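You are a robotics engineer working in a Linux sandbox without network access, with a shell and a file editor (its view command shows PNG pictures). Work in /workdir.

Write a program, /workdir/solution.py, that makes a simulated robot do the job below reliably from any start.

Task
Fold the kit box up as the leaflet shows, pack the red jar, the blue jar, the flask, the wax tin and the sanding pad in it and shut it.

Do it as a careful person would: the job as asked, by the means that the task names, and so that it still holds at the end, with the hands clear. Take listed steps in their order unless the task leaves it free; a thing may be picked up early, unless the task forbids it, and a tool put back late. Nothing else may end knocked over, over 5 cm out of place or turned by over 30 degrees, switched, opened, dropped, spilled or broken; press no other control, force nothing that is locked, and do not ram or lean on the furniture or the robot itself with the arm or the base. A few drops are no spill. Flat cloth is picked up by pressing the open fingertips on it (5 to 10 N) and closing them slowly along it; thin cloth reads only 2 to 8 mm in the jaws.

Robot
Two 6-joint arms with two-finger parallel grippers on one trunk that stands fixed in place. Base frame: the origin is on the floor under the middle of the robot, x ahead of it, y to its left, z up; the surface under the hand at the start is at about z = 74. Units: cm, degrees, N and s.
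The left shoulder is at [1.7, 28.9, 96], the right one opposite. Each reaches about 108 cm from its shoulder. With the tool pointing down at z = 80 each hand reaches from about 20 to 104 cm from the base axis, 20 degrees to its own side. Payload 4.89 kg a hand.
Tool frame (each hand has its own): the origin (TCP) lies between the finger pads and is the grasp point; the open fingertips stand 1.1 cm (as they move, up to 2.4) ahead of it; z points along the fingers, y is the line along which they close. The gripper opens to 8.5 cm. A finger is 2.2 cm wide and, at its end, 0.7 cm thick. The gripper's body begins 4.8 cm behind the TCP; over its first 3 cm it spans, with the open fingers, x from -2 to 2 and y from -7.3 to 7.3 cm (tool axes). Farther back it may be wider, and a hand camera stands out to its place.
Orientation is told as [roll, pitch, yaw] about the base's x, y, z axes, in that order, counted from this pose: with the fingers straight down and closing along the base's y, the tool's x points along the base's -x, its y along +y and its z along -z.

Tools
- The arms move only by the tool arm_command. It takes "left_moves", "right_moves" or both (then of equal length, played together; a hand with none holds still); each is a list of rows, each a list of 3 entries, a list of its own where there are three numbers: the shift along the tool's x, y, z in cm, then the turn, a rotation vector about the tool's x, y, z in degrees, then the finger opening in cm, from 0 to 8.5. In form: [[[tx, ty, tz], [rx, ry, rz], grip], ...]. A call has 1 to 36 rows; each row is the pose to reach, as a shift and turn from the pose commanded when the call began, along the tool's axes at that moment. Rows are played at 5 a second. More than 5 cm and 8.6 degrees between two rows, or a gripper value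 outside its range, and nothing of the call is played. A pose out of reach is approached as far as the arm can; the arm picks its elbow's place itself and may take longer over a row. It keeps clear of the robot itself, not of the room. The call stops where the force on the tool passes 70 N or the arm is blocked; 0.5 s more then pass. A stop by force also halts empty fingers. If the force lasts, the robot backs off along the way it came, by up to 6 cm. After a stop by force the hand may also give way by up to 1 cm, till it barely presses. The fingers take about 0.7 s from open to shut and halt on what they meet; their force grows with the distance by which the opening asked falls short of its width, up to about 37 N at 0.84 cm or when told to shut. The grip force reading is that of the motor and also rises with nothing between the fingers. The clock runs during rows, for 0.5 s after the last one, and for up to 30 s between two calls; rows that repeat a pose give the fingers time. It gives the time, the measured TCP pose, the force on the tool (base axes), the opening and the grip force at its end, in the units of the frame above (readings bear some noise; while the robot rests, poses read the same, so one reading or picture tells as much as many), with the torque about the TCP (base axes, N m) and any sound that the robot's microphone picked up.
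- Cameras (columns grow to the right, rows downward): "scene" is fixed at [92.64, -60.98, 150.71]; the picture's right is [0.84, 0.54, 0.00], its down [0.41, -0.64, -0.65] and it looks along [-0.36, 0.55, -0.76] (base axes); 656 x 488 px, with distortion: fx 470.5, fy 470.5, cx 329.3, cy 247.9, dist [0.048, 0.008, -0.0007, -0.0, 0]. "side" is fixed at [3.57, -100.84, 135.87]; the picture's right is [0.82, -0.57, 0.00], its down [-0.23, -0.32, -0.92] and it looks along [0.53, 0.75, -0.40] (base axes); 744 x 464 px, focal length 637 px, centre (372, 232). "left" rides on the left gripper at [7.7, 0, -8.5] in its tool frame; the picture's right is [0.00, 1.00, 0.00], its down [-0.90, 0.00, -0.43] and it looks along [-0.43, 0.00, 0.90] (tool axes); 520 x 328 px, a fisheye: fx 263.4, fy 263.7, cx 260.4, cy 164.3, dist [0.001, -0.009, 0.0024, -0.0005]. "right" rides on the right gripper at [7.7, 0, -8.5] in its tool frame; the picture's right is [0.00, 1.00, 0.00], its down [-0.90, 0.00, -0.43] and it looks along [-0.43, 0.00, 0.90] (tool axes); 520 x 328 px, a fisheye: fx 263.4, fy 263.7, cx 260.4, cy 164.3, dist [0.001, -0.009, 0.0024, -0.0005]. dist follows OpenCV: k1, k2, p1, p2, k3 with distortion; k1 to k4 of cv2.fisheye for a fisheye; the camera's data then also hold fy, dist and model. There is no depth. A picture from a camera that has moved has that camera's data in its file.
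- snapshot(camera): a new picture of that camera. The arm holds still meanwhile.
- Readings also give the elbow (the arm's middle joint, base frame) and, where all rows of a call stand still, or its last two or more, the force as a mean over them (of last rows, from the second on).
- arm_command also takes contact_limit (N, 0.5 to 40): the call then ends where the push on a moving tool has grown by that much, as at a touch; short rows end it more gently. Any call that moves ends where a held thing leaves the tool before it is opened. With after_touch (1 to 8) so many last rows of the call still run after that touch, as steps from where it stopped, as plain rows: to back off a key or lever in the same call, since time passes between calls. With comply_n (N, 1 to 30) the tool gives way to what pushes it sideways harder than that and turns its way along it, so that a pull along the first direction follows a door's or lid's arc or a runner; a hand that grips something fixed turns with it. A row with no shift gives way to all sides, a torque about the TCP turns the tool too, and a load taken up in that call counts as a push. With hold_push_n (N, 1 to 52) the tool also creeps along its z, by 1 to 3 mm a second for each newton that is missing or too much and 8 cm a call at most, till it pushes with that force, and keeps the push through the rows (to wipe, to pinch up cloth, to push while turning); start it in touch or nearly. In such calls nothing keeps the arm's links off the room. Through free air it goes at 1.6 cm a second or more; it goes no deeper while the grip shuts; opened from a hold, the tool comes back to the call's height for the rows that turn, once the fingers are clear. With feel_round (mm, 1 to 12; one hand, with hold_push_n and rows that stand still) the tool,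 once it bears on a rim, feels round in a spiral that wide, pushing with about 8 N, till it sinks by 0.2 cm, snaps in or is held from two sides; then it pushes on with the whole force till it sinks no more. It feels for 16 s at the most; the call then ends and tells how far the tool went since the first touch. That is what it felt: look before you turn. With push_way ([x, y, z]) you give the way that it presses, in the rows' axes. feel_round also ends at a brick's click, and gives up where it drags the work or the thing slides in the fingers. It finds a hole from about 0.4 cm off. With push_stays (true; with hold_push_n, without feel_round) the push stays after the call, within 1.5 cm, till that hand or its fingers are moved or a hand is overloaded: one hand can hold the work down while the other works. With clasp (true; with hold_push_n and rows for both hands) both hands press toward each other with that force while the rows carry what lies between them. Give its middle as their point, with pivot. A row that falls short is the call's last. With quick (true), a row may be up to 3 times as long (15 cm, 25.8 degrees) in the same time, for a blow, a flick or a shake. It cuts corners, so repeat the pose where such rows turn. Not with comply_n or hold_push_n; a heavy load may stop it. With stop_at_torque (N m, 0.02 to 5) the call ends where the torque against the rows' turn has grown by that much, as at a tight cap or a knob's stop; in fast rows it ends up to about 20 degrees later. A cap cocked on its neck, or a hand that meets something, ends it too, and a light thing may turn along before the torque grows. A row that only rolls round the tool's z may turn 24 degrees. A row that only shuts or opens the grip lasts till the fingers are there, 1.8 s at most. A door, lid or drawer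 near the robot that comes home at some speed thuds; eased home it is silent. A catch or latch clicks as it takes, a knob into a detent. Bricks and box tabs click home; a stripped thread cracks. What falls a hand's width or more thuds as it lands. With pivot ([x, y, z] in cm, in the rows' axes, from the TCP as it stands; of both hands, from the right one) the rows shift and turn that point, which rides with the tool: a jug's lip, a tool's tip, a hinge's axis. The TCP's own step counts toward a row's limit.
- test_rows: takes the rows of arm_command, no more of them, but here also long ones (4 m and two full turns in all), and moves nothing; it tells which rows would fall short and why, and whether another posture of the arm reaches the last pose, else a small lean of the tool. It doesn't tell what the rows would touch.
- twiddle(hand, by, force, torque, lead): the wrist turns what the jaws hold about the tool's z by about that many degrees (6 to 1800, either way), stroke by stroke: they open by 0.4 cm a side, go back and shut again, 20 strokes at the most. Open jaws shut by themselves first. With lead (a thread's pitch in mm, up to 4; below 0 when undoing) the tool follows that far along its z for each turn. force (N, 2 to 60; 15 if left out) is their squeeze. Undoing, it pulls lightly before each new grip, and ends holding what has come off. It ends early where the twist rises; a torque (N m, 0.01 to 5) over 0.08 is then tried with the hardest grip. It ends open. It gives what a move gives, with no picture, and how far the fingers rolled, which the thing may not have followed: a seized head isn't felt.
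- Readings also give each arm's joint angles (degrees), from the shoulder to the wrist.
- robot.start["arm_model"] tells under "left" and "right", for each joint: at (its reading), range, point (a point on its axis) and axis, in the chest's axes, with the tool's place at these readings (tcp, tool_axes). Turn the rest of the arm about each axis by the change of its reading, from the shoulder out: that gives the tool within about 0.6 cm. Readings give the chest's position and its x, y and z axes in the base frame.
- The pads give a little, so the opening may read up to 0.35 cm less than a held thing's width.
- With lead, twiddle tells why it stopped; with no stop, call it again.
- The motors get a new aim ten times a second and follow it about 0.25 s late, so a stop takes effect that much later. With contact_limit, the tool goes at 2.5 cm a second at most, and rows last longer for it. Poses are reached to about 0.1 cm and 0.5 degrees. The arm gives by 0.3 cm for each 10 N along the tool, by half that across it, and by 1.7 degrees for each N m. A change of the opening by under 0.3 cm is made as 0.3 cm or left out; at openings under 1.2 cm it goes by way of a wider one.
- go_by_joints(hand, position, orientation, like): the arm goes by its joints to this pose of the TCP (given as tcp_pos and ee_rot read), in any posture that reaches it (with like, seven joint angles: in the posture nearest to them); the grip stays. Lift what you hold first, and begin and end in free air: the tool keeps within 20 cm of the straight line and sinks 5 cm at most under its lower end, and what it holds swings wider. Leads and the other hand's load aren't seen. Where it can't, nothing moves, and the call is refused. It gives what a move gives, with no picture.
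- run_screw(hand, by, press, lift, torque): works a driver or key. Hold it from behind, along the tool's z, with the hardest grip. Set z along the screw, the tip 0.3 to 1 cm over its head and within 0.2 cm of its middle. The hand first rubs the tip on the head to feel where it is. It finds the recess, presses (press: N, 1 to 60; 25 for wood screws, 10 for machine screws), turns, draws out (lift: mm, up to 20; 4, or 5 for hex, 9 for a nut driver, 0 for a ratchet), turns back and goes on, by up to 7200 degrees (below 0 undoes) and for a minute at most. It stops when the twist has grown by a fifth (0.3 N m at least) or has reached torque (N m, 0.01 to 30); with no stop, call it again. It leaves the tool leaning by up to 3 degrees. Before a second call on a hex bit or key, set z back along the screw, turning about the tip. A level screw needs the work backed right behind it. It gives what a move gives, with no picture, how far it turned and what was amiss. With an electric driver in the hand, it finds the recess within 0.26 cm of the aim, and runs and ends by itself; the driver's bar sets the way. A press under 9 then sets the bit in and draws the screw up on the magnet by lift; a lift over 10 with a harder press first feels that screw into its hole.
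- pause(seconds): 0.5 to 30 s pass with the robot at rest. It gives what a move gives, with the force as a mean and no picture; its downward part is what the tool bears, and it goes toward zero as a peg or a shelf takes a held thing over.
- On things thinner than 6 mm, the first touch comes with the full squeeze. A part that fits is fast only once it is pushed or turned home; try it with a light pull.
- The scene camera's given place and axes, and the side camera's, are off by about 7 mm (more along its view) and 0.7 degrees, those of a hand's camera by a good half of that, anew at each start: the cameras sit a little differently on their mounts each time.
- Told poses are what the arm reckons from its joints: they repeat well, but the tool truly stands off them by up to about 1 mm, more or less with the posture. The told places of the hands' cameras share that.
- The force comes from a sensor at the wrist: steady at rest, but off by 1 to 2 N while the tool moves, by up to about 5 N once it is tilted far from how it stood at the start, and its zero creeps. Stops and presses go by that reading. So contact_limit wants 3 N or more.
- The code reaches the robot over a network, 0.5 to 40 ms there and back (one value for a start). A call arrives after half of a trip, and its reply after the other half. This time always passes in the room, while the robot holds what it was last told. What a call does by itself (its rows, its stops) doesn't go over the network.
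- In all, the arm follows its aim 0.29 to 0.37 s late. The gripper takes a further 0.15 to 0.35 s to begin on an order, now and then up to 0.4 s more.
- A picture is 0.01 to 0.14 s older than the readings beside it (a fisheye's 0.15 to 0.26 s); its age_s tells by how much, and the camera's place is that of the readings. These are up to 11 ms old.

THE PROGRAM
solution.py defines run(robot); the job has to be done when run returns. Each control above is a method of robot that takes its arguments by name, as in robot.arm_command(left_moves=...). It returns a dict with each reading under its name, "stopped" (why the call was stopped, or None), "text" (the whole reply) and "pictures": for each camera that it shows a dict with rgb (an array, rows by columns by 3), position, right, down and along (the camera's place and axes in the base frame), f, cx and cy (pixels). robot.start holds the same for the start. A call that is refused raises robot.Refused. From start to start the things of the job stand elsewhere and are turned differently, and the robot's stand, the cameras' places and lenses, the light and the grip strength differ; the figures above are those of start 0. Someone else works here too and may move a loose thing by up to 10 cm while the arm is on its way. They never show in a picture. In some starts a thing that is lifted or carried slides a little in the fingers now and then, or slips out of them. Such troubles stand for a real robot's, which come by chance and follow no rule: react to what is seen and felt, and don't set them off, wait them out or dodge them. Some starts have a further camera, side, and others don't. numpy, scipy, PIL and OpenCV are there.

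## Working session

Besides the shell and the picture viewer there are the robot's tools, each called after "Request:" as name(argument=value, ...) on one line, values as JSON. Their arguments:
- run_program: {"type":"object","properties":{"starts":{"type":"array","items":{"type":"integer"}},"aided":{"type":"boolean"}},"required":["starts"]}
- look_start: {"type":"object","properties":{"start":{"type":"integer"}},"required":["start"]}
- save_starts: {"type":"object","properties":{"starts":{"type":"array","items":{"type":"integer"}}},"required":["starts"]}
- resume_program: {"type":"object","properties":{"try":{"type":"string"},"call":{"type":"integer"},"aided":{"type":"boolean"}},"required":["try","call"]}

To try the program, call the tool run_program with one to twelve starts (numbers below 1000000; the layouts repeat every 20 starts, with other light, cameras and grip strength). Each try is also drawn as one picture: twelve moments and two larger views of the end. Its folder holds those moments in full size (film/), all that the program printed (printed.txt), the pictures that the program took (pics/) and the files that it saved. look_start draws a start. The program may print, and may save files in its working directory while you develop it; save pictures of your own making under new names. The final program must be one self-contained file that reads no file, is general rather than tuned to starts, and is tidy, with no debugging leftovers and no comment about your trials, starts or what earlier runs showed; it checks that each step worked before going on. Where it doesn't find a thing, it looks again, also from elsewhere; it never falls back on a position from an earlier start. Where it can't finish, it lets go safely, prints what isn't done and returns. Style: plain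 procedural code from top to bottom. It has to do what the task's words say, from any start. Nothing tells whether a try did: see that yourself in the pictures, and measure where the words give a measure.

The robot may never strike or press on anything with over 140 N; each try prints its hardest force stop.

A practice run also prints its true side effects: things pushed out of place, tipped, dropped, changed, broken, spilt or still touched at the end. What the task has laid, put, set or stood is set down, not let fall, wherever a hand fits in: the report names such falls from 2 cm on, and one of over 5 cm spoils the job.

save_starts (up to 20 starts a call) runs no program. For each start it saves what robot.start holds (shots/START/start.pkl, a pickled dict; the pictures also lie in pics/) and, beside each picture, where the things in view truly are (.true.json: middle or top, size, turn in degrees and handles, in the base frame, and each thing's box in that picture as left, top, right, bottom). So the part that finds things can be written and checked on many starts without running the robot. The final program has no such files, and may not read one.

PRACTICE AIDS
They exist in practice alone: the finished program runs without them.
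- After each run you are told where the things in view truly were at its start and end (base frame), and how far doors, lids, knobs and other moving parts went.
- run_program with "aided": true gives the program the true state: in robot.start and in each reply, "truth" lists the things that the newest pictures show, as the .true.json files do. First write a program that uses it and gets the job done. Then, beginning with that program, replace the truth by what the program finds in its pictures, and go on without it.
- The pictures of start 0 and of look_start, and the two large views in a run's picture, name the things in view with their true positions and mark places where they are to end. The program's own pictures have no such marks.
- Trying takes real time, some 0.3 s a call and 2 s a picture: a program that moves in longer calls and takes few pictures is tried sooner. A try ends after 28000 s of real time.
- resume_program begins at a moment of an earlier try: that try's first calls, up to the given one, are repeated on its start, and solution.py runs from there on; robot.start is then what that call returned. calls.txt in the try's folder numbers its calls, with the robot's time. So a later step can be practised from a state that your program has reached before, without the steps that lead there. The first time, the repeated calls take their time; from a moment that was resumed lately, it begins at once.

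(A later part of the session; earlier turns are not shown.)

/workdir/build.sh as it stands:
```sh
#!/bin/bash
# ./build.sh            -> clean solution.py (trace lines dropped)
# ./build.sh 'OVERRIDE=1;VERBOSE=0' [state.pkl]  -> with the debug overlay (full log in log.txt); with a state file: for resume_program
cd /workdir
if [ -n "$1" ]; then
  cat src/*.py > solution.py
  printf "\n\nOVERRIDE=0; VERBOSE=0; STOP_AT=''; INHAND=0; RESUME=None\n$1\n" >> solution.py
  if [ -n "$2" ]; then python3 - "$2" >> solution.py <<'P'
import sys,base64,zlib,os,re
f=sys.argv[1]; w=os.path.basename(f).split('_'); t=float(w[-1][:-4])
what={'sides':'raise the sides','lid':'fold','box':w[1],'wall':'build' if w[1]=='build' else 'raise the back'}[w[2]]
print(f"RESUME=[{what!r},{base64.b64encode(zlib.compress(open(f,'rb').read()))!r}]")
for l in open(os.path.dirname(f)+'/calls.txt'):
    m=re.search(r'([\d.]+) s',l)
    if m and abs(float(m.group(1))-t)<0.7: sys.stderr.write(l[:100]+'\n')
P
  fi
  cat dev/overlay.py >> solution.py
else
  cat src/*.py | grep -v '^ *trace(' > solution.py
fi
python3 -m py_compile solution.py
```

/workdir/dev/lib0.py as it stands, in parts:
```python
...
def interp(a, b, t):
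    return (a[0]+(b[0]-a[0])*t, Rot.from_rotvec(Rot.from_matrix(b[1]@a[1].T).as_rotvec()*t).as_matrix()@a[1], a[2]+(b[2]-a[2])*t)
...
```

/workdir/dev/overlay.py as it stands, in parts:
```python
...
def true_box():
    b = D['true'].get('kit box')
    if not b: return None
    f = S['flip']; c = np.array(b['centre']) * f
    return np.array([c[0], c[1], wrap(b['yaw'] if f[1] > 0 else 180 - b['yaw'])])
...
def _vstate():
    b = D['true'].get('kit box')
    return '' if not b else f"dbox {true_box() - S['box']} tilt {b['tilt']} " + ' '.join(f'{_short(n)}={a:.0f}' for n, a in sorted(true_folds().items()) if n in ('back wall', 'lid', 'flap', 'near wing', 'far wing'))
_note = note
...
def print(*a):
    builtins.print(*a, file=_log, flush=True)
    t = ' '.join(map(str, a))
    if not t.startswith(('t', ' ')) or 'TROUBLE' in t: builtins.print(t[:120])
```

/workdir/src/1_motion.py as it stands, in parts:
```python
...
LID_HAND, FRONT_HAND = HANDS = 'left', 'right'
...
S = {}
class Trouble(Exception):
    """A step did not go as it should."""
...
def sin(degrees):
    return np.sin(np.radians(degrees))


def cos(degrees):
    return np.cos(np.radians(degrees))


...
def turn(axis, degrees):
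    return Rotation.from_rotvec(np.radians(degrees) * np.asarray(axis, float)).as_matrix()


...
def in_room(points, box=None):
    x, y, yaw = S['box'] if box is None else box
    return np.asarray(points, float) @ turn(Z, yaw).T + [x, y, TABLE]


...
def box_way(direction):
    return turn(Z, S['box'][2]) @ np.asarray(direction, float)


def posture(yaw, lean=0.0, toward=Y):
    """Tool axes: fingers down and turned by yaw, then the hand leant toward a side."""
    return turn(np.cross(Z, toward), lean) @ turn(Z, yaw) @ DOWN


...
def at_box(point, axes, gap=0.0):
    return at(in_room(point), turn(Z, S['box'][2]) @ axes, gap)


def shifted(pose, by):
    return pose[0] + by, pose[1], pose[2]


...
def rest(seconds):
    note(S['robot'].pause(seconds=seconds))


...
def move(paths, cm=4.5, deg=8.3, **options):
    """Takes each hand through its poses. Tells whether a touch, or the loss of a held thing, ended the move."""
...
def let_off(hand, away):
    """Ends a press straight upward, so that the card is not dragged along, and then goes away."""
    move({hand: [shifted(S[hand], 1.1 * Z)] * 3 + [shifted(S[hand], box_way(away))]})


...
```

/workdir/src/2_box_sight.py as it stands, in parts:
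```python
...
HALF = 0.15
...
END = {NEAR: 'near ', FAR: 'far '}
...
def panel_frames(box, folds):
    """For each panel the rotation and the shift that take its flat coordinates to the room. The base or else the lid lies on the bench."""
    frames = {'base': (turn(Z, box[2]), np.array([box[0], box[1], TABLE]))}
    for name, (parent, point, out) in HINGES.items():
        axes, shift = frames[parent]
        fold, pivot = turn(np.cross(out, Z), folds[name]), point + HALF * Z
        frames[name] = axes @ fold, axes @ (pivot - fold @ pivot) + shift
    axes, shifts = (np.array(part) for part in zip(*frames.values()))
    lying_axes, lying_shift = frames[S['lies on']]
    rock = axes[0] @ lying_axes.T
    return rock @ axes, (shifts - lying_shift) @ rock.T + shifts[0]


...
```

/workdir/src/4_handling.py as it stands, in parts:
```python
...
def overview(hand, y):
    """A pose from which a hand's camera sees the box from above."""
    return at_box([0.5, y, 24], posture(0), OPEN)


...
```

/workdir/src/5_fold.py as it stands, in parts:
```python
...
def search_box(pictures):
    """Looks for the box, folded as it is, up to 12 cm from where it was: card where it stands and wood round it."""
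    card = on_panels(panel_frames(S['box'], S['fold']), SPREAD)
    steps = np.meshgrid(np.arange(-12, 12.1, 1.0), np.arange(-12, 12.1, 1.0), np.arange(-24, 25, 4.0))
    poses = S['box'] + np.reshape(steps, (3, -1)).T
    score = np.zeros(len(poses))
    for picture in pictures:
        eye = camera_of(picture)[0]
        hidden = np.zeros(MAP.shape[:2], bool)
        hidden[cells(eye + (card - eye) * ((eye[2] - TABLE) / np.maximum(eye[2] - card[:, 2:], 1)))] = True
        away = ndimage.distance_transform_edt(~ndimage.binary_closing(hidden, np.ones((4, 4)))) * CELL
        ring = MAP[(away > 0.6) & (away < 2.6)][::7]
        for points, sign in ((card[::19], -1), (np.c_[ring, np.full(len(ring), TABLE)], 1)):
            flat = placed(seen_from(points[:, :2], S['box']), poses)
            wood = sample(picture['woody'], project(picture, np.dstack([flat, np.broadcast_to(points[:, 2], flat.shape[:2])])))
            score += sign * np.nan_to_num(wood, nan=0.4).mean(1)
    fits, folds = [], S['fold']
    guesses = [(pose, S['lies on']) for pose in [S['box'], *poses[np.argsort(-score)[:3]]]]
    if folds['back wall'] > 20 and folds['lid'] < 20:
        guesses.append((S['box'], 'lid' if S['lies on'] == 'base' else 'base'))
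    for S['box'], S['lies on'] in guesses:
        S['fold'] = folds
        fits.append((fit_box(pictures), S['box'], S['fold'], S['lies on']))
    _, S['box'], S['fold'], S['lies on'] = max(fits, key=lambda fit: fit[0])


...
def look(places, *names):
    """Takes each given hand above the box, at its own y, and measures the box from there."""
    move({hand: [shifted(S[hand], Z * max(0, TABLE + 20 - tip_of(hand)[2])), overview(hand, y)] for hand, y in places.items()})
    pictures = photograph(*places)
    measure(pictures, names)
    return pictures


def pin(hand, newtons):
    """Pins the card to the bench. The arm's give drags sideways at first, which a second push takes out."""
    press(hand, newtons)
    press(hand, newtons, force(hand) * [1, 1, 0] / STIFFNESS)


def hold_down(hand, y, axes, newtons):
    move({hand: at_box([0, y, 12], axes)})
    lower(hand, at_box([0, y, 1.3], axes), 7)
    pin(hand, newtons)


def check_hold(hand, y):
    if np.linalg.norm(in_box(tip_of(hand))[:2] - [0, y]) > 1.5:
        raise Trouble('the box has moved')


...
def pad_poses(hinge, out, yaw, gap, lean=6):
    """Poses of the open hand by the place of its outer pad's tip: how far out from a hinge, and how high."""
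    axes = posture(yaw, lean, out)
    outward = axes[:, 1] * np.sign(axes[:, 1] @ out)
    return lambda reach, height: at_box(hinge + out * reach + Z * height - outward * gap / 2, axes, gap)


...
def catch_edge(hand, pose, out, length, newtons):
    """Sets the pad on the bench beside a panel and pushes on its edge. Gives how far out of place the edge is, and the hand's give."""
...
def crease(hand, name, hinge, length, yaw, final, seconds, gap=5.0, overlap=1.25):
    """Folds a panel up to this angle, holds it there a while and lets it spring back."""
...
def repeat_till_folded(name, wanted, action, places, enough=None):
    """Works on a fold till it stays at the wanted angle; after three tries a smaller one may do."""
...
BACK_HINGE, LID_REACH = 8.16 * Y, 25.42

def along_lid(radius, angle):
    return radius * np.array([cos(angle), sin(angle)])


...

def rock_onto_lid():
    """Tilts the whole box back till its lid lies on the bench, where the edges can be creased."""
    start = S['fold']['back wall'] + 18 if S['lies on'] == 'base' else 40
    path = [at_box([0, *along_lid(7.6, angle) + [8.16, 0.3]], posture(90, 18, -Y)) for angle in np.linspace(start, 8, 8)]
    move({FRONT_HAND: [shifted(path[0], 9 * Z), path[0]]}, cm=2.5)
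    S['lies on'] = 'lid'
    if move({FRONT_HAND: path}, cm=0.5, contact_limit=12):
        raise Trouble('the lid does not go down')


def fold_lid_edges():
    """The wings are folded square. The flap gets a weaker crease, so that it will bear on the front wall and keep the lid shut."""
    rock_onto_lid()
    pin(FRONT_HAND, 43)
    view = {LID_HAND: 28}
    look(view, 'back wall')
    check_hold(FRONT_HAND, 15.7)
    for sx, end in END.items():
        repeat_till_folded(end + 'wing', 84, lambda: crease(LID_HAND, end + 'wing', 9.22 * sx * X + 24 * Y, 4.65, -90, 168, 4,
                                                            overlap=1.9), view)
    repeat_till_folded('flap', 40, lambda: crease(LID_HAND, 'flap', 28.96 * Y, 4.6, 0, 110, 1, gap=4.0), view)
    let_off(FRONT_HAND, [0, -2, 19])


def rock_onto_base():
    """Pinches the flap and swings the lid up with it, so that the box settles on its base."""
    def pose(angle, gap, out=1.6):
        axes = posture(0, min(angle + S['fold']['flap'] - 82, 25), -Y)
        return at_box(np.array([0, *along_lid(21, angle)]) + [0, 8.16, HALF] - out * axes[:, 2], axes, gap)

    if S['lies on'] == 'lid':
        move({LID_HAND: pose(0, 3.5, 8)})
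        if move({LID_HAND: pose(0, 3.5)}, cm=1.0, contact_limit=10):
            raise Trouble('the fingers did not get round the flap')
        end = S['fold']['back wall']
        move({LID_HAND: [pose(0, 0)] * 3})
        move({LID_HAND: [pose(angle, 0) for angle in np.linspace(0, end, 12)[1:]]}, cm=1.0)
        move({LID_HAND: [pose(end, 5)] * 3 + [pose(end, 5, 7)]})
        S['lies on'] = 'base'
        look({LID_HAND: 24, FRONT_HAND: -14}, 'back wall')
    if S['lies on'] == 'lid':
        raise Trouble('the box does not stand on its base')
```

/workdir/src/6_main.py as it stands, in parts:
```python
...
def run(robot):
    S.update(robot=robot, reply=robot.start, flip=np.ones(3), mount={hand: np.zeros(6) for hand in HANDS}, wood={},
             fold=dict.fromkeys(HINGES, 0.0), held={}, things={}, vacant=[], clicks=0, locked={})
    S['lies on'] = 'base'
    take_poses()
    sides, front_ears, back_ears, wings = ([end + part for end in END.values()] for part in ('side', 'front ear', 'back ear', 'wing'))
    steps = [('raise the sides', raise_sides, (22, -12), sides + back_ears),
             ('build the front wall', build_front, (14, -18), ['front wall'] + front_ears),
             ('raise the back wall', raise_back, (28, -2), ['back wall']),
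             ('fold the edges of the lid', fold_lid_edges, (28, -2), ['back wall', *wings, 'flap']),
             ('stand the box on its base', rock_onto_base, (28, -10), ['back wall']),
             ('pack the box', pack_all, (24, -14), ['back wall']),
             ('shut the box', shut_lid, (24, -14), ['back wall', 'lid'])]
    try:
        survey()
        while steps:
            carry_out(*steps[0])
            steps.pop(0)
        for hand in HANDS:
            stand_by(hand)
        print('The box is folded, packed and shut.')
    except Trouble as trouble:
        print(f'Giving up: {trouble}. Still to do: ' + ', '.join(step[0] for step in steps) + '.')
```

```bash
cd /workdir; cut -c1-150 runs/043_start28/log.txt | sed 's/^ *//; s/dbox \[[^]]*\] //; s/fw=-\?0 //; s/nw=-\?0//' | head -70
```

```text
t370 l [ 0.4 27.5 23.7] F[-0. -1. -0.] r [ 0.5 -2.1 23.9] F[ 1. -0. -0.] tilt 0 back=0 flap=0
t371 tilt 0 back=0 flap=0
t371 look1 err [-0.05  0.1   0.6 ] 
t374 r [ 0.1  3.4 12. ] F[ 0.  0. -1.] tilt 0 back=-0 flap=0
t374 r [-0.1  3.2  8.4] F[ 0.  0. -0.] tilt 0 back=-0 flap=0
t378 r [0.1 3.2 1.3] F[ 0.  0. -0.] tilt 0 back=-0 flap=0
t380 r [0.1 3.2 0.3] F[-9. -4. 34.] tilt 0 back=0 flap=0
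. t380 press tip [0.09 3.19 0.29] F [-9.  -4.2 34. ] g 0.0 inner=86 front=90 top=94
t382 tilt 0 back=0 flap=0
. t382 press tip [0.1  3.19 0.3 ] F [ 1.3  1.6 35.3] g 0.0 inner=86 front=90 top=94
t384 l [ 0.5 24.  23.9] F[-0. -0. -0.] tilt 0 back=0 flap=0
t385 tilt 0 back=0 flap=0
t385 look2 err [-0.12  0.11  0.45] 
t387 l [ 0.  32.   9.2] F[ 0. -0.  0.] tilt 0 back=0 flap=0
t388 l [ 0.1 31.9  3.3] F[ 0. -1. -0.] tilt 0 back=0 flap=0
t389 l [ 0.1 32.   0.8] F[ 0. -0.  0.] tilt 0 back=0 flap=0
t390 l [ 0.1 31.9  0.4] F[-1.  1.  4.] tilt 0 back=0 flap=0
t392 l [ 0.1 30.9  0.3] F[1. 4. 5.] tilt 0 back=0 flap=-0 lid=-0
t393 tilt 0 back=0 flap=-0 lid=-0
t394 l [ 0.1 30.8  1.5] F[ 2. 10.  0.] tilt 0 back=1 flap=1 lid=2
t395 l [ 0.1 30.5  3.7] F[ 2. 10.  0.] tilt 0 back=1 flap=4 lid=2
t396 l [ 0.1 29.8  6.8] F[2. 9. 2.] tilt 0 back=4 flap=7 lid=2
t398 l [ 0.1 28.7  9.6] F[1. 8. 2.] tilt 0 back=6 flap=8 lid=2
t400 l [ 0.1 27.  12.6] F[1. 4. 2.] tilt 0 back=6 flap=8 lid=2
t401 l [ 0.  24.9 15.4] F[-0.  3.  1.] tilt 0 back=9 flap=7 lid=2
t403 l [ 0.  22.4 17.9] F[ 0.  0. -0.] tilt 0 back=0 flap=7 lid=2
t405 l [ 0.  19.4 20.2] F[-0. -0. -1.] tilt 0 back=0 flap=7 lid=2
t407 tilt 0 back=0 flap=7 lid=2
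t409 l [ 0.  22.7 17.6] F[-0.  1.  1.] tilt 0 back=0 flap=7 lid=2
t410 l [ 0.  25.6 14.3] F[-0. -1.  0.] tilt 0 back=0 flap=7 lid=2
t412 l [-0.  27.8 10.7] F[ 0. -0.  1.] tilt 0 back=0 flap=1 lid=2
t414 l [ 0.1 29.6 14.2] F[-0.  0. -1.] tilt 0 back=0 flap=1 lid=2
t416 l [ 0.5 24.  23.9] F[-0. -0. -0.] tilt 0 back=0 flap=1 lid=2
t417 tilt 0 back=0 flap=1 lid=2
t417 look3 err [-0.18  0.11  0.4 ] back:5/0
t419 l [ 0.  32.   9.3] F[-0. -1.  0.] tilt 0 back=0 flap=1 lid=2
t420 l [ 0.1 32.   3.3] F[-0.  0.  0.] tilt 0 back=0 flap=1 lid=2
t421 l [ 0.1 32.   0.8] F[0. 0. 0.] tilt 0 back=-0 flap=1 lid=2
t422 l [ 0.1 31.9  0.3] F[-1.  0.  6.] tilt 0 back=-0 flap=1 lid=2
t424 l [ 0.1 30.9  0.4] F[0. 3. 5.] tilt 0 back=-0 flap=1 lid=1
t425 tilt 0 back=-0 flap=1 lid=1
t427 l [ 0.1 30.9  1.6] F[ 3. 13.  0.] tilt 0 back=0 flap=-0 lid=5
t428 l [ 0.1 30.5  3.7] F[ 3. 11.  2.] tilt 0 back=-0 flap=-0 lid=5
t429 l [ 0.1 29.8  6.8] F[ 2. 10.  3.] tilt 0 back=-0 flap=-0 lid=5
t431 l [ 0.1 28.5  9.5] F[2. 4. 1.] tilt 0 back=2 flap=2 lid=5
t433 l [ 0.1 26.8 12.5] F[-0.  2.  0.] tilt 0 back=7 flap=2 lid=5
t435 l [ 0.  24.8 15.3] F[-1.  1. -0.] tilt 0 back=12 flap=2 lid=5
t436 l [ 0.  22.4 17.8] F[ 0.  1. -0.] tilt 0 back=17 flap=3 lid=5
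t438 l [ 0.  19.5 20.2] F[-0.  1. -0.] tilt 0 back=22 flap=3 lid=5
t440 tilt 0 back=22 flap=3 lid=5
t442 l [ 0.  22.7 17.5] F[0. 1. 0.] tilt 0 back=16 flap=3 lid=5
t443 l [ 0.1 25.6 14.3] F[0. 0. 1.] tilt 0 back=12 flap=3 lid=5
t445 l [ 0.  27.8 10.7] F[0. 2. 1.] tilt 0 back=8 flap=2 lid=5
t447 l [ 0.1 29.6 14.2] F[ 0.  0. -1.] tilt 0 back=4 flap=1 lid=5
t448 l [ 0.5 24.  23.9] F[-0.  0. -1.] tilt 0 back=4 flap=1 lid=5
t450 tilt 0 back=4 flap=1 lid=5
t450 look4 err [-0.   -0.16  0.65] back:15/4
t453 l [ 0.1 33.7  5.2] F[2. 1. 1.] tilt 0 back=4 flap=1 lid=5
t461 l [-0.1  3.1 24.7] F[2. 1. 1.] tilt 0 back=57 flap=1 lid=5
t462 l [-0.   2.2 24.5] F[2. 1. 2.] tilt 0 back=59 flap=1 lid=5
t466 tilt 0 back=59 flap=1 lid=5
t472 l [ 0.  31.3 12.9] F[2. 0. 1.] tilt 0 back=20 flap=1 lid=5
t475 l [ 0.6 24.1 23.9] F[ 0. -0.  0.] tilt 0 back=20 flap=1 lid=5
t476 tilt 0 back=20 flap=1 lid=5
t476 look5 err [-0.04 -0.03 -0.39] back:37/20
t478 r [-0.2  3.3  8.3] F[ 0.  0. -1.] tilt 0 back=20 flap=1 lid=5
t478 right short [-0.25  0.08 -0.92]
t478 carry_out raise the back wall box [71.1  4.8 -9. ] tilt 0 back=20 fbe=85 ffe=90 fs=90 front=90 inner=86 lid=5 nbe=88 nfe=90 ns=91 top=94
t481 l [ 0.5 28.  24. ] F[ 0. -0.  0.] r [ 0.5 -2.1 24.1] F[ 1. -0. -0.] tilt 0 back=20 flap=1 lid=20 
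t482 tilt 0 back=20 flap=1 lid=20 
```

```bash
cd /workdir; cut -c1-150 runs/043_start28/log.txt | sed 's/^ *//; s/fw=-\?0 //; s/nw=-\?0//' | sed -n '70,82p;/look/p' | tail -24; python3 - <<'E'
from PIL import Image
import glob
fs=sorted(glob.glob('runs/043_start28/film/*.png'))[-3:]
im=Image.new('RGB',(3*500,372))
for i,f in enumerate(fs): im.paste(Image.open(f).resize((500,372)),(500*i,0))
im.save('/tmp/v.png'); print(fs)
E
```

```text
t371 look1 err [-0.05  0.1   0.6 ] 
t385 look2 err [-0.12  0.11  0.45] 
t417 look3 err [-0.18  0.11  0.4 ] back:5/0
t450 look4 err [-0.   -0.16  0.65] back:15/4
t476 look5 err [-0.04 -0.03 -0.39] back:37/20
t482 dbox [-0.16 -0.07 -0.61] tilt 0 back=20 flap=1 lid=20 
t482 look6 err [0.06 0.02 0.52] back:35/20 lid:0/20
t482 look6 err [0.06 0.02 0.52] back:35/20 lid:0/20
t487 r [ 0.1 12.7  6.5] F[-0.  0. -1.] dbox [-0.06 -0.02 -0.52] tilt 0 back=20 flap=1 lid=20 
t490 r [ 0.  15.7  1.4] F[ 0.  0. -1.] dbox [ 0.04  0.38 -0.52] tilt 18 back=20 flap=1 lid=20 
t492 l [ 0.5 28.  24.1] F[ 0. -0. -0.] r [ 0.  15.8  0.6] F[-12.  -5.  42.] dbox [ 0.34  1.98 -0.52] tilt 38 back=22 flap=1 lid=16 
. t492 press tip [ 0.05 15.84  0.55] F [-12.3  -4.9  42.3] g 0.0 back=22 inner=86 front=90 top=94 lid=16
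t494 dbox [ 0.34  1.98 -0.52] tilt 38 back=22 flap=1 lid=16 
. t494 press tip [ 0.04 15.84  0.57] F [ 3.4  4.2 43.5] g 0.0 back=22 inner=86 front=90 top=94 lid=16
t496 dbox [ 0.34  1.98 -0.52] tilt 38 back=22 flap=1 lid=16 
t498 dbox [ 0.34  1.98 -0.52] tilt 38 back=22 flap=1 lid=16 
t498 look7 err [-0.3  -1.88  0.75] back:43/22 lid:0/16
t498 look7 err [-0.3  -1.88  0.75] back:43/22 lid:0/16
t501 l [-12.2  24.    9.2] F[ 0. -0.  0.] dbox [ 0.3   1.88 -0.75] tilt 38 back=22 flap=1 lid=16 
t502 l [-12.2  24.1   3.3] F[ 0. -1. -0.] dbox [ 0.3   1.88 -0.75] tilt 38 back=22 flap=1 lid=16 
t527 look8 err [-0.22 -1.87  0.78] back:43/22 lid:0/16 nw:96/95
t557 look9 err [-0.21 -1.87  0.92] back:43/22 lid:0/16 fw:97/96
t579 look10 err [-0.19 -1.86  0.91] back:43/22 flap:59/57 lid:0/16
t587 look11 err [-0.06  0.02  0.57] back:39/23 lid:0/21 fw:101/96
['runs/043_start28/film/09_394s.png', 'runs/043_start28/film/10_487s.png', 'runs/043_start28/film/11_587s.png']
```

View /tmp/v.png

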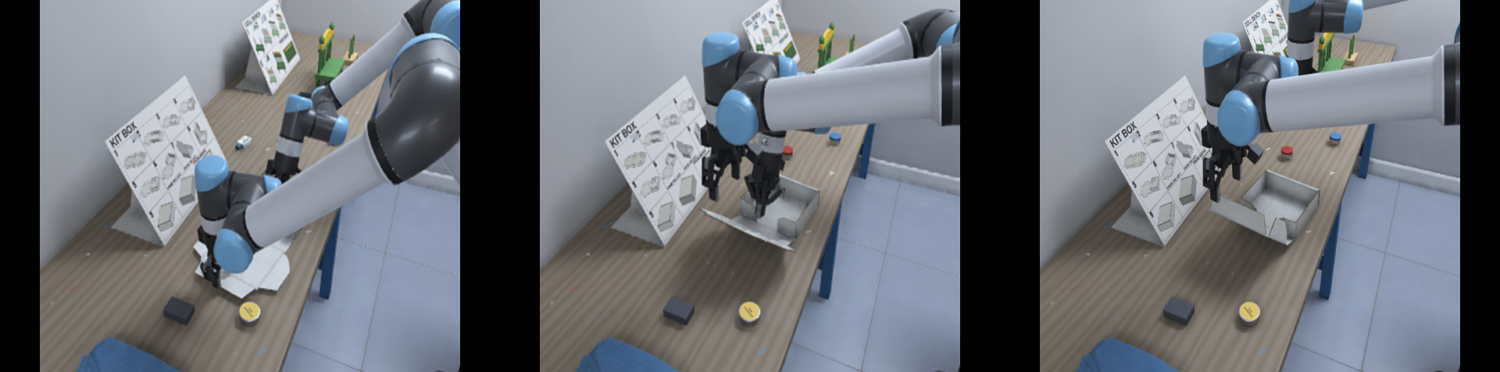

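```bash
cd /workdir; python3 - <<'E'
s=open('src/5_fold.py').read()
i=s.index('def along_lid('); j=s.index('def rock_onto_lid')
s=s[:i]+'''def polar(radius, angle):
    return radius * np.array([cos(angle), sin(angle)])


def swung(pose, angle):
    """A pose turned about the back wall's foot."""
    foot, spin = in_room(BACK_HINGE + HALF * Z), turn(box_way(X), angle)
    return foot + spin @ (pose[0] - foot), spin @ pose[1], pose[2]


def curl_lid():
    """Lifts the flat lid by its end with a light push. It stays a little bent, which leaves room for a finger under it."""
    offset, preload, _ = catch_edge(LID_HAND, pad_poses(BACK_HINGE, Y, 0, 5.0), Y, LID_REACH, 9)
    pose = pad_poses(BACK_HINGE + offset * Y, Y, 0, 5.0)

    def curled(angle, inward):
        return pose(*polar(5.49, 0.08 * angle) + polar(15.31, angle) + polar(4.62, 1.2 * angle) - polar(inward, 0.8 * angle))

    for a in (10, 20, 30, 40, 48):
        move({LID_HAND: [curled(angle, preload) for angle in np.linspace(a - 8, a, 3)]}, cm=1.0)
    rest(3)
    move({LID_HAND: [curled(angle, 0) for angle in (40, 32, 24)] + [curled(22, -1.5), curled(32, -2.5)]}, cm=1.0)
    S['fold']['back wall'] = 14


def swing_lid_up():
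    """Lifts the lid's end on one finger, pinches it and swings it up, drawn taut so that only the back wall's foot bends."""
    def under(angle, gap, overlap=2.7):
        return pad_poses(BACK_HINGE, Y, 0, gap, 45)(*polar(LID_REACH, angle) - polar(overlap, 45))

    start = S['fold']['back wall'] - 3
    outside = shifted(under(start, 6), box_way(3 * Y))
    move({LID_HAND: [shifted(outside, 9 * Z), outside]}, cm=2.5)
    move({LID_HAND: [under(start, 6)] + [under(angle, gap) for angle, gap in zip(np.linspace(start, 38, 12), np.linspace(6, 1, 12))]}, cm=1.2)
    pinched = under(38, 0)
    taut = shifted(pinched, box_way([0, *polar(0.8, 38)]))
    move({LID_HAND: [pinched] * 5})
    move({LID_HAND: [taut] * 2})
    move({LID_HAND: [swung(taut, angle) for angle in np.linspace(0, 54, 18)]})
    rest(4)
    move({LID_HAND: [swung(taut, angle) for angle in np.linspace(50, 0, 12)] + [under(38, 0, 2.0)]})
    move({LID_HAND: [under(38, gap, 2.0) for gap in (1, 2, 3, 4, 5)] + [under(33, 5), shifted(under(33, 5), box_way(4 * Y))]}, cm=1.5)
    S['fold'].update({'back wall': 37, 'lid': 4})


def raise_back():
    """The back wall is creased up, with the lid on it, while the front hand holds the base."""
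    hold_down(FRONT_HAND, 3.2, posture(0, 25, -Y), 43)
    view = {LID_HAND: 24}
    look(view)
    check_hold(FRONT_HAND, 3.2)
    repeat_till_folded('back wall', 9, curl_lid, view)
    repeat_till_folded('back wall', 29, swing_lid_up, view)
    let_off(FRONT_HAND, 10 * Z)


'''+s[j:]
s=s.replace("along_lid(","polar(")
open('src/5_fold.py','w').write(s)
s=open('dev/overlay.py').read()
s=s.replace("f\"dbox {true_box() - S['box']} tilt {b['tilt']} \"","f\"tilt {b['tilt']} \"").replace("if n in ('back wall', 'lid', 'flap', 'near wing', 'far wing'))","if n in ('back wall', 'lid', 'flap'))")
open('dev/overlay.py','w').write(s)
E
./build.sh "VERBOSE=2;FROM='raise the back';STOP_AT='fold'" runs/040_start28/state_fold_lid_366.pkl
```

```text
183 366.1 s pause

184 366.1 s snapshot
```

Request:
resume_program(try="040_start28", call=184, aided=true)

```text
start 28: the program ran to its end; ended at 840 s after 219 calls; force stops 0; side effects: none; picture: runs/044_start28/film.png
truly, at the start (base frame, cm): kit box middle [78.1, 3.2, 74.1], turned -9.0 degrees; red jar middle [78.3, -22.6, 75.5], turned -61.0 degrees; kit box inside top [78.2, 3.4, 74.3], turned -9.0 degrees; blue jar middle [64.0, -38.3, 75.5], turned -74.0 degrees; flask middle [96.3, -22.5, 75.1], turned 76.0 degrees; wax tin middle [65.6, 42.1, 75.0], turned -30.0 degrees; sanding pad middle [82.3, 44.0, 75.1], turned -90.0 degrees; kit box inner wall middle [75.4, -13.6, 74.1], turned to -0.0 degrees (shut 90.0, open 0.0); kit box wall top middle [75.9, -10.6, 74.1], turned to -0.0 degrees (shut 90.0, open 0.0); kit box left front ear middle [64.2, -5.4, 74.1], turned to -0.0 degrees (shut 90.0, open 0.0); kit box left back ear middle [67.6, 15.8, 74.1], turned to 0.0 degrees (shut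 90.0, open 0.0); kit box left lid wing middle [70.5, 26.4, 74.1], turned to 0.0 degrees (shut 90.0, open 0.0); kit box front wall middle [76.4, -7.6, 74.1], turned to -0.0 degrees (shut 90.0, open 0.0); kit box left side middle [65.9, 5.2, 74.1], turned to 0.0 degrees (shut 90.0, open 0.0); kit box right front ear middle [88.6, -9.4, 74.1], turned to -0.0 degrees (shut 90.0, open 0.0); kit box back wall middle [79.9, 14.0, 74.1], turned to -0.0 degrees (shut 90.0, open 0.0)
truly, at the end (base frame, cm): kit box middle [69.1, 0.9, 74.1], turned -8.0 degrees; red jar middle [78.3, -22.6, 75.5], turned -61.0 degrees; kit box inside top [69.1, 1.0, 74.3], turned -8.0 degrees; blue jar middle [64.0, -38.3, 75.5], turned -74.0 degrees; flask middle [96.3, -22.5, 75.1], turned 76.0 degrees; wax tin middle [65.6, 42.1, 75.0], turned -30.0 degrees; sanding pad middle [82.1, 48.2, 75.1], turned 0.0 degrees; kit box lid flap middle [72.8, 25.3, 89.8], turned to 0.8 degrees (shut 90.0, open 0.0); kit box lid middle [71.8, 18.8, 82.4], turned to 21.5 degrees (shut 90.0, open 0.0); kit box right lid wing middle [83.0, 17.4, 82.6], turned to 0.0 degrees (shut 90.0, open 0.0); kit box left lid wing middle [60.6, 20.7, 82.6], turned to 0.0 degrees (shut 90.0, open 0.0); kit box wall top middle [68.0, -6.9, 79.6], turned to 93.5 degrees (shut 90.0, open 0.0); kit box inner wall middle [68.0, -6.5, 76.9], turned to 85.7 degrees (shut 90.0, open 0.0); kit box front wall middle [67.9, -7.2, 76.9], turned to 89.5 degrees (shut 90.0, open 0.0); kit box left side middle [59.6, 2.3, 76.9], turned to 91.2 degrees (shut 90.0, open 0.0); kit box right side middle [78.7, -0.6, 76.9], turned to 89.6 degrees (shut 90.0, open 0.0)
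truly, parts that move: kit box inner wall turns from 90 (shut) to 0 (open) degrees: -0 at the start, -0 to 85.7 on the way, 85.7 at the end; kit box wall top turns from 90 (shut) to 0 (open) degrees: -0 at the start, -0 to 93.7 on the way, 93.5 at the end; kit box left front ear turns from 90 (shut) to 0 (open) degrees: -0 at the start, -0 to 89.6 on the way, 89.6 at the end; kit box left back ear turns from 90 (shut) to 0 (open) degrees: 0 at the start, 0 to 89.2 on the way, 87.6 at the end; kit box left lid wing turns from 90 (shut) to 0 (open) degrees: 0 at the start, 0 to 0 on the way, 0 at the end; kit box front wall turns from 90 (shut) to 0 (open) degrees: -0 at the start, -0 to 89.5 on the way, 89.5 at the end; kit box left side turns from 90 (shut) to 0 (open) degrees: 0 at the start, 0 to 91.3 on the way, 91.2 at the end; kit box right front ear turns from 90 (shut) to 0 (open) degrees: -0 at the start, -0 to -0 on the way, -0 at the end
Trying to raise the back wall: the back wall does not stay folded.
Trying to raise the back wall: the back wall does not stay folded.
Trying to raise the back wall: the back wall does not stay folded.
Trying to raise the back wall: the back wall does not stay folded.
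t840 carry_out TROUBLE could not raise the back wall ['[ 0.6  23.96 23.92] F[ 0.1 -1.  -0.1]', '[-0.32  0.07 23.98] F[ 0
Giving up: could not raise the back wall. Still to do: raise the back wall, fold the edges of the lid, stand the box on
```

```bash
cd /workdir; cut -c1-130 runs/044_start28/log.txt | sed 's/^ *//; s/tilt 0 //' | sed -n '13,70p'
```

```text
t386 look2 err [-0.14  0.11  0.43] 
t388 l [ 0.1 32.   9.2] F[-0.  0.  0.] back=0 flap=0
t390 l [ 0.1 32.   3.4] F[-0. -1.  0.] back=0 flap=0
t392 l [ 0.1 32.   0.9] F[ 0. -0.  1.] back=0 flap=0
t393 l [ 0.1 31.9  0.4] F[-1. -0.  5.] back=0 flap=0
t394 l [ 0.1 30.9  0.4] F[2. 5. 4.] back=0 flap=-0 lid=-0
t395 back=0 flap=-0 lid=-0
t397 l [ 0.1 30.6  3.9] F[2. 8. 0.] back=3 flap=3 lid=-0
t398 l [ 0.1 29.6  7.5] F[ 1. 10.  2.] back=4 flap=7 lid=-0
t400 l [ 0.  27.9 10.8] F[2. 8. 3.] back=2 flap=7 lid=-0
t402 l [ 0.1 25.7 13.7] F[2. 4. 3.] back=1 flap=7 lid=-0
t404 l [ 0.  23.6 15.8] F[2. 3. 2.] back=0 flap=7 lid=-0
t407 back=0 flap=6 lid=-0
t411 l [-0.  29.8 12.5] F[ 0. -0.  0.] back=0 flap=1 lid=-0
t413 l [ 0.4 24.  24. ] F[ 0. -0.  0.] back=0 flap=1 lid=-0
t414 back=0 flap=1 lid=-0
t414 look3 err [ 0.03 -0.2   0.71] back:13/0
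t418 l [ 0.  32.2  4.5] F[2. 1. 1.] back=0 flap=1 lid=-0
t421 l [ 0.  25.9 14.1] F[2. 1. 0.] back=8 flap=1 lid=-0
t423 l [-0.  26.3 13.7] F[-3.  1.  1.] back=8 flap=-0 lid=-0
t424 l [-0.  26.7 14. ] F[ 1. -5. -3.] back=16 flap=2 lid=-0
t428 l [-0.2  7.8 23.4] F[ -3.   1. -10.] back=76 flap=3 lid=-0
t433 back=77 flap=3 lid=-0
t436 l [ 0.  26.8 14.4] F[ 0. -1.  1.] back=26 flap=4 lid=-0
t439 l [-0.  29.8 13.5] F[3. 0. 0.] back=24 flap=1 lid=-0
t441 l [ 0.5 24.  24. ] F[-0.  0. -0.] back=24 flap=1 lid=-0
t442 back=24 flap=1 lid=-0
t442 look4 err [-0.08  0.03  0.33] back:23/24 lid:17/-0
t445 l [-0.  30.9  9.1] F[2. 2. 1.] back=24 flap=1 lid=-0
t449 l [-0.  26.  14.1] F[2. 1. 1.] back=26 flap=1 lid=-0
t451 l [-0.  26.3 13.7] F[2. 0. 0.] back=26 flap=1 lid=-0
t452 l [-0.  26.9 14.2] F[2. 0. 0.] back=26 flap=1 lid=-0
t456 l [ 0.1  7.8 23.6] F[0. 0. 0.] back=64 flap=1 lid=-0
t460 back=64 flap=1 lid=-0
t464 l [-0.  26.8 14.2] F[ 2. -0.  1.] back=28 flap=1 lid=-0
t466 l [-0.  29.8 13.6] F[2. 0. 1.] back=28 flap=1 lid=-0
t469 l [ 0.5 24.  24. ] F[-0.  0.  0.] back=28 flap=1 lid=-0
t470 back=28 flap=1 lid=-0
t470 look5 err [-0.06 -0.    0.4 ] back:27/28 lid:23/-0
t473 l [-0.  30.3 10.8] F[1. 0. 1.] back=28 flap=1 lid=-0
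t477 l [ 0.  26.  14.1] F[2. 0. 1.] back=28 flap=1 lid=-0
t478 l [ 0.  26.3 13.7] F[2. 0. 1.] back=28 flap=1 lid=-0
t480 l [ 0.  26.9 14.2] F[2. 0. 0.] back=28 flap=1 lid=-0
t484 l [-0.   7.8 23.6] F[-0.  0.  0.] back=64 flap=1 lid=-0
t488 back=64 flap=1 lid=-0
t492 l [ 0.  26.8 14.2] F[ 1. -0.  1.] back=28 flap=1 lid=-0
t494 l [-0.  29.8 13.6] F[ 1. -0.  1.] back=28 flap=1 lid=-0
t496 l [ 0.5 24.  24. ] F[ 0. -0. -1.] back=28 flap=1 lid=-0
t498 back=28 flap=1 lid=-0
t498 look6 err [-0.1  -0.01  0.42] back:28/28 lid:23/-0
Trying to raise the back wall: the back wall does not stay folded.
t500 r [-0.3  0.1  4.3] F[ 0.  1. -1.] back=28 flap=1 lid=-0
t500 right short [-0.28  0.02 -1.03]
t502 r [-0.3  0.  23.9] F[ 1.  0. -1.] back=28 flap=1 lid=21
t503 l [ 0.6 24.1 38. ] F[-1.  0.  0.] r [-0.3  0.1 38.1] F[ 0.  1. -1.] back=28 flap=1 lid=21
t505 l [-11.3  14.6  38. ] F[ 0. -0. -0.] r [ -5.3 -27.   37.9] F[ 1. -0. -0.] back=27 flap=1 lid=21
t506 back=27 flap=1 lid=21
t506 look7 err [-0.13  0.04  0.54] back:28/27
```

```bash
cd /workdir; python3 - <<'E'
s=open('src/5_fold.py').read()
i=s.index('def swung('); j=s.index('def rock_onto_lid')
s=s[:i]+'''def lid_slope():
    """The angle at which the lid's end stands over the back wall's foot."""
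    return S['fold']['back wall'] + 0.78 * S['fold']['lid']


def curl_lid():
    """Lifts the flat lid by its end with a light push. It stays a little bent, which leaves room for a finger under it."""
    offset, preload, _ = catch_edge(LID_HAND, pad_poses(BACK_HINGE, Y, 0, 5.0), Y, LID_REACH, 9)
    pose = pad_poses(BACK_HINGE + offset * Y, Y, 0, 5.0)

    def curled(angle, inward):
        return pose(*polar(5.49, 0.08 * angle) + polar(15.31, angle) + polar(4.62, 1.2 * angle) - polar(inward, 0.8 * angle))

    move({LID_HAND: [curled(angle, preload) for angle in np.linspace(2, 46, 18)]}, cm=1.0)
    rest(3)
    move({LID_HAND: [curled(angle, 0) for angle in (40, 32, 24)] + [curled(22, -1.5), curled(32, -2.5)]}, cm=1.0)
    S['fold']['lid'] = 15


def swing_lid_up():
    """Lifts the lid's end on one finger, pinches it and swings it up, drawn taut so that it bends at the back wall's foot."""
    def pose(angle, gap, overlap, pull=0.0):
        lean = np.interp(angle, [12, 22, 99], [45, 56, 0])
        return pad_poses(BACK_HINGE, Y, 0, gap, lean)(*polar(LID_REACH + pull, angle) - polar(overlap, 90 - lean))

    start = lid_slope() - 3
    pinch = max(22, start + 6)
    move({LID_HAND: [shifted(pose(start, 6, 1.6, 2.2), 9 * Z), pose(start, 6, 1.6, 2.2)]}, cm=2.5)
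    rise = [pose(*values) for values in np.linspace([start, 6, 1.6], [pinch, 1.5, 2.8], 9)]
    move({LID_HAND: rise + [pose(pinch, 0, 2.8)] * 6}, cm=1.0, deg=3)
    move({LID_HAND: [pose(angle, 0, 2.8, 0.8) for angle in np.linspace(pinch, 99, 24)]})
    rest(2)
    move({LID_HAND: [pose(angle, 0, 2.8, 0.7) for angle in np.linspace(95, 38, 14)]})
    move({LID_HAND: [pose(38, gap, 2.2) for gap in (0, 1, 2, 3, 4, 5)] + [pose(33, 5, 2.2), pose(33, 5, 2.2, 4)]}, cm=1.5)
    S['fold'].update({'back wall': 31, 'lid': 10})


def raise_back():
    """The back wall is creased up, with the lid on it, while the front hand holds the base."""
    hold_down(FRONT_HAND, 3.2, posture(0, 25, -Y), 43)
    view = {LID_HAND: 24}
    look(view)
    check_hold(FRONT_HAND, 3.2)
    if lid_slope() < 8:
        repeat_till_folded('lid', 11, curl_lid, view, 8)
    repeat_till_folded('back wall', 21, swing_lid_up, view)
    let_off(FRONT_HAND, 10 * Z)


'''+s[j:]
s=s.replace("start = S['fold']['back wall'] + 18 if","start = lid_slope() + 18 if").replace("end = S['fold']['back wall']\n","end = lid_slope()\n")
open('src/5_fold.py','w').write(s)
s=open('src/6_main.py').read()
s=s.replace("raise_back, (28, -2), ['back wall'])","raise_back, (28, -2), ['lid', 'back wall'])")
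open('src/6_main.py','w').write(s)
E
./build.sh "VERBOSE=2;FROM='raise the back';STOP_AT='pack'" runs/040_start28/state_fold_lid_366.pkl
```

```text
183 366.1 s pause

184 366.1 s snapshot
```

Request:
resume_program(try="040_start28", call=184, aided=true)

```text
start 28: the program ran to its end; ended at 545 s after 96 calls; force stops 0; side effects: none; picture: runs/045_start28/film.png
truly, at the start (base frame, cm): kit box middle [78.1, 3.2, 74.1], turned -9.0 degrees; red jar middle [78.3, -22.6, 75.5], turned -61.0 degrees; kit box inside top [78.2, 3.4, 74.3], turned -9.0 degrees; blue jar middle [64.0, -38.3, 75.5], turned -74.0 degrees; flask middle [96.3, -22.5, 75.1], turned 76.0 degrees; wax tin middle [65.6, 42.1, 75.0], turned -30.0 degrees; sanding pad middle [82.3, 44.0, 75.1], turned -90.0 degrees; kit box inner wall middle [75.4, -13.6, 74.1], turned to -0.0 degrees (shut 90.0, open 0.0); kit box wall top middle [75.9, -10.6, 74.1], turned to -0.0 degrees (shut 90.0, open 0.0); kit box left front ear middle [64.2, -5.4, 74.1], turned to -0.0 degrees (shut 90.0, open 0.0); kit box left back ear middle [67.6, 15.8, 74.1], turned to 0.0 degrees (shut 90.0, open 0.0); kit box left lid wing middle [70.5, 26.4, 74.1], turned to 0.0 degrees (shut 90.0, open 0.0); kit box front wall middle [76.4, -7.6, 74.1], turned to -0.0 degrees (shut 90.0, open 0.0); kit box left side middle [65.9, 5.2, 74.1], turned to 0.0 degrees (shut 90.0, open 0.0); kit box right front ear middle [88.6, -9.4, 74.1], turned to -0.0 degrees (shut 90.0, open 0.0); kit box back wall middle [79.9, 14.0, 74.1], turned to -0.0 degrees (shut 90.0, open 0.0)
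truly, at the end (base frame, cm): kit box middle [71.1, 5.1, 74.1], turned -9.0 degrees; red jar middle [78.3, -22.6, 75.5], turned -61.0 degrees; kit box inside top [71.1, 5.3, 74.3], turned -9.0 degrees; blue jar middle [64.0, -38.3, 75.5], turned -74.0 degrees; flask middle [96.3, -22.5, 75.1], turned 76.0 degrees; wax tin middle [65.6, 42.1, 75.0], turned -30.0 degrees; sanding pad middle [82.1, 48.2, 75.1], turned 0.0 degrees; kit box lid flap middle [74.5, 27.7, 90.3], turned to 56.7 degrees (shut 90.0, open 0.0); kit box lid middle [73.8, 23.1, 82.5], turned to 15.5 degrees (shut 90.0, open 0.0); kit box wall top middle [69.9, -2.6, 79.6], turned to 93.6 degrees (shut 90.0, open 0.0); kit box right lid wing middle [82.5, 20.4, 84.2], turned to 96.4 degrees (shut 90.0, open 0.0); kit box left lid wing middle [64.8, 23.1, 84.2], turned to 96.5 degrees (shut 90.0, open 0.0); kit box front wall middle [69.8, -3.0, 76.9], turned to 89.5 degrees (shut 90.0, open 0.0); kit box inner wall middle [69.9, -2.3, 76.9], turned to 85.6 degrees (shut 90.0, open 0.0); kit box left front ear middle [63.3, -1.6, 76.8], turned to 89.6 degrees (shut 90.0, open 0.0); kit box right side middle [80.6, 3.6, 76.9], turned to 89.6 degrees (shut 90.0, open 0.0)
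truly, parts that move: kit box inner wall turns from 90 (shut) to 0 (open) degrees: -0 at the start, -0 to 85.6 on the way, 85.6 at the end; kit box wall top turns from 90 (shut) to 0 (open) degrees: -0 at the start, -0 to 93.7 on the way, 93.6 at the end; kit box left front ear turns from 90 (shut) to 0 (open) degrees: -0 at the start, -0 to 89.6 on the way, 89.6 at the end; kit box left back ear turns from 90 (shut) to 0 (open) degrees: 0 at the start, 0 to 90 on the way, 87.5 at the end; kit box left lid wing turns from 90 (shut) to 0 (open) degrees: 0 at the start, 0 to 165.4 on the way, 96.5 at the end; kit box front wall turns from 90 (shut) to 0 (open) degrees: -0 at the start, -0 to 89.5 on the way, 89.5 at the end; kit box left side turns from 90 (shut) to 0 (open) degrees: 0 at the start, 0 to 91.3 on the way, 91.3 at the end; kit box right front ear turns from 90 (shut) to 0 (open) degrees: -0 at the start, -0 to -0 on the way, -0 at the end
Giving up: stop here. Still to do: pack the box, shut the box.
```

```bash
cd /workdir; cut -c1-130 runs/045_start28/log.txt | sed 's/^ *//; s/tilt 0 //' | awk '!(/look/ && $0==p){print} {p=$0}' > /tmp/l.txt; sed -n '20,48p' /tmp/l.txt; echo ...; tail -16 /tmp/l.txt
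```

```text
t398 l [ 0.1 24.1 15.3] F[-1.  4.  3.] back=0 flap=7 lid=-0
t401 back=0 flap=7 lid=-0
t405 l [ 0.  29.8 12.5] F[ 0. -0. -0.] back=0 flap=1 lid=-0
t407 l [ 0.5 24.1 24. ] F[-0.  0. -0.] back=0 flap=1 lid=-0
t408 back=0 flap=1 lid=-0
t408 look3 err [-0.1   0.07  0.39] lid:19/-0
t412 l [-0.1 31.8  6.7] F[2. 1. 2.] back=0 flap=1 lid=-0
t416 l [ 0.  29.3  8. ] F[ 2. -2.  1.] back=2 flap=9 lid=-0
t421 l [-0.   4.3 22.9] F[ -4.   4. -12.] back=90 flap=-12 lid=-0
t424 back=90 flap=-12 lid=-0
t427 l [-0.  26.4 14.2] F[ -2. -10.  -6.] back=31 flap=6 lid=-0
t430 l [-0.1 29.5 16.5] F[2. 0. 1.] back=30 flap=0 lid=-0
t432 l [ 0.5 24.  24.1] F[-1. -0. -1.] back=30 flap=0 lid=-0
t433 back=30 flap=0 lid=-0
t433 look4 err [-0.08  0.07  0.45] back:30/30 lid:14/-0
t435 r [-0.3  3.3  7.8] F[ 0.  0. -1.] back=30 flap=0 lid=-0
t435 right short [-0.19  0.27 -1.17]
t435 carry_out raise the back wall box [71.1  4.8 -9. ] back=30 fbe=85 fs=90 front=90 inner=86 nbe=88 nfe=90 ns=91 top=94
t438 l [ 0.5 27.9 24. ] F[-0.  0.  0.] r [ 0.4 -2.1 24. ] F[ 1.  0. -0.] back=30 flap=0 lid=15
t440 back=30 flap=0 lid=15
t440 look5 err [-0.06  0.09  0.6 ] 
t444 r [-0.  12.   6.9] F[ 1.  1. -1.] back=30 flap=0 lid=15
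t448 r [-0.  15.7  1.4] F[ 0.  1. -0.] tilt 25 back=29 flap=0 lid=15
t450 r [ 0.  15.8  0.6] F[-10.  -4.  43.] tilt 44 back=32 flap=0 lid=12
. t450 press tip [ 0.01 15.77  0.56] F [-9.8 -3.5 42.7] g 0.0 back=32 inner=86 front=90 top=94 lid=12
t452 tilt 44 back=32 flap=0 lid=12
. t452 press tip [-0.   15.77  0.56] F [ 1.4  0.8 42.3] g 0.0 back=32 inner=86 front=90 top=94 lid=12
t454 l [ 0.5 27.9 24.1] F[ 0. -0.  0.] tilt 44 back=32 flap=0 lid=12
t455 tilt 44 back=32 flap=0 lid=12
...
t527 l [ 0.1 30.7  2.6] F[ 1. 14.  3.] tilt 44 back=32 flap=30 lid=12
. t527 flap 30 13.8 0.67 -0.28 
t530 l [ 0.1 25.9  3.6] F[2. 3. 2.] tilt 44 back=32 flap=107 lid=12
t531 tilt 44 back=32 flap=107 lid=12
t534 l [ 0.  30.   7.9] F[ 1.  0. -0.] tilt 44 back=32 flap=57 lid=12
t536 l [ 0.5 27.9 24. ] F[ 0. -0. -0.] tilt 44 back=32 flap=57 lid=12
t537 tilt 44 back=32 flap=57 lid=12
t537 look9 err [-0.29 -2.4   0.68] flap:57/57
t540 l [ 0.6 28.  23.9] F[-1. -0. -0.] r [-0.1 13.7 16.7] F[ 0.  0. -1.] back=31 flap=57 lid=16
t540 right short [ 0.02  0.02 -1.53]
t540 carry_out fold the edges of the lid box [71.1  5.1 -9. ] back=31 fbe=85 fs=90 fw=96 flap=57 front=90 inner=86 lid=16 n
t544 r [  0.5 -10.   24. ] F[ 1. -0. -0.] back=31 flap=57 lid=16
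t545 back=31 flap=57 lid=16
t545 look10 err [-0.13  0.08  0.33] 
t545 carry_out stand the box on its base box [71.1  5.1 -9. ] back=31 fbe=85 fs=90 fw=96 flap=57 front=90 inner=86 lid=16 n
Giving up: stop here. Still to do: pack the box, shut the box.
```

```bash
cd /workdir; grep -c heard runs/045_start28/log.txt; python3 - <<'E'
s=open('src/5_fold.py').read()
i=s.index('def rock_onto_lid')
s=s[:i]+'''def rock_onto_lid():
    """Tilts the whole box back till its lid lies on the bench, and pins it there."""
    start = lid_slope() + 18 if S['lies on'] == 'base' else 40
    path = [at_box([0, *polar(7.7, angle) + [8.16, 0.3]], posture(90, 18, -Y)) for angle in np.linspace(start, 8, 8)]
    move({FRONT_HAND: [shifted(path[0], 14 * Z), path[0]]}, cm=2.5)
    if move({FRONT_HAND: path}, cm=0.5, contact_limit=12):
        raise Trouble('the lid does not go down')
    S['lies on'] = 'lid'
    pin(FRONT_HAND, 43)


def rock_onto_base():
    """Takes the pinned lid over by its flap and swings it up, so that the box settles gently on its base."""
    def pose(angle, gap, out=1.6):
        axes = posture(0, min(angle + S['fold']['flap'] - 82, 15), -Y)
        return at_box(np.array([0, *polar(21, angle)]) + [0, 8.16, HALF] - out * axes[:, 2], axes, gap)

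    move({LID_HAND: pose(0, 3.5, 8)})
    if move({LID_HAND: pose(0, 3.5)}, cm=1.0, contact_limit=10):
        raise Trouble('the fingers did not get round the flap')
    move({LID_HAND: [pose(0, 0)] * 3})
    let_off(FRONT_HAND, [0, 0.5, 21])
    move({FRONT_HAND: overview(FRONT_HAND, -14)})
    end = lid_slope()
    move({LID_HAND: [pose(angle, 0) for angle in np.linspace(0, end, 12)[1:]]}, cm=1.0)
    move({LID_HAND: [pose(end, 5)] * 3 + [pose(end, 5, 7)]})
    S['lies on'] = 'base'


def fold_lid_edges():
    """The wings are folded square. The flap gets a weaker crease, so that it will bear on the front wall and keep the lid shut."""
    rock_onto_lid()
    view = {LID_HAND: 28}
    look(view, 'back wall')
    check_hold(FRONT_HAND, 15.8)
    for sx, end in END.items():
        repeat_till_folded(end + 'wing', 84, lambda: crease(LID_HAND, end + 'wing', 9.22 * sx * X + 24 * Y, 4.65, -90, 168, 4,
                                                            overlap=1.9), view)
    repeat_till_folded('flap', 40, lambda: crease(LID_HAND, 'flap', 28.96 * Y, 4.6, 0, 110, 1, gap=4.0), view)
    rock_onto_base()
    look({LID_HAND: 24, FRONT_HAND: -14}, 'back wall')
    if S['lies on'] != 'base':
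        raise Trouble('the box does not stand on its base')
'''
a='''    guesses = [(pose, S['lies on']) for pose in [S['box'], *poses[np.argsort(-score)[:3]]]]
    if folds['back wall'] > 20 and folds['lid'] < 20:
        guesses.append((S['box'], 'lid' if S['lies on'] == 'base' else 'base'))
'''
assert a in s
s=s.replace(a,'''    guesses = [(pose, S['lies on']) for pose in [S['box'], *poses[np.argsort(-score)[:3]]]]
    if folds['back wall'] > 15 and folds['lid'] < 30:
        guesses += [(S['box'], panel) for panel in ('base', 'back wall') if panel != S['lies on']]
''')
open('src/5_fold.py','w').write(s)
s=open('src/6_main.py').read()
s=s.replace("             ('stand the box on its base', rock_onto_base, (28, -10), ['back wall']),\n","")
open('src/6_main.py','w').write(s)
s=open('src/2_box_sight.py').read()
s=s.replace("to the room. The base or else the lid lies on the bench.","to the room.")
open('src/2_box_sight.py','w').write(s)
E
./build.sh "VERBOSE=2;FROM='raise the back'" runs/040_start29/state_fold_lid_436.pkl
```

```text
0226 436.0 s pause

227 436.0 s snapshot
```

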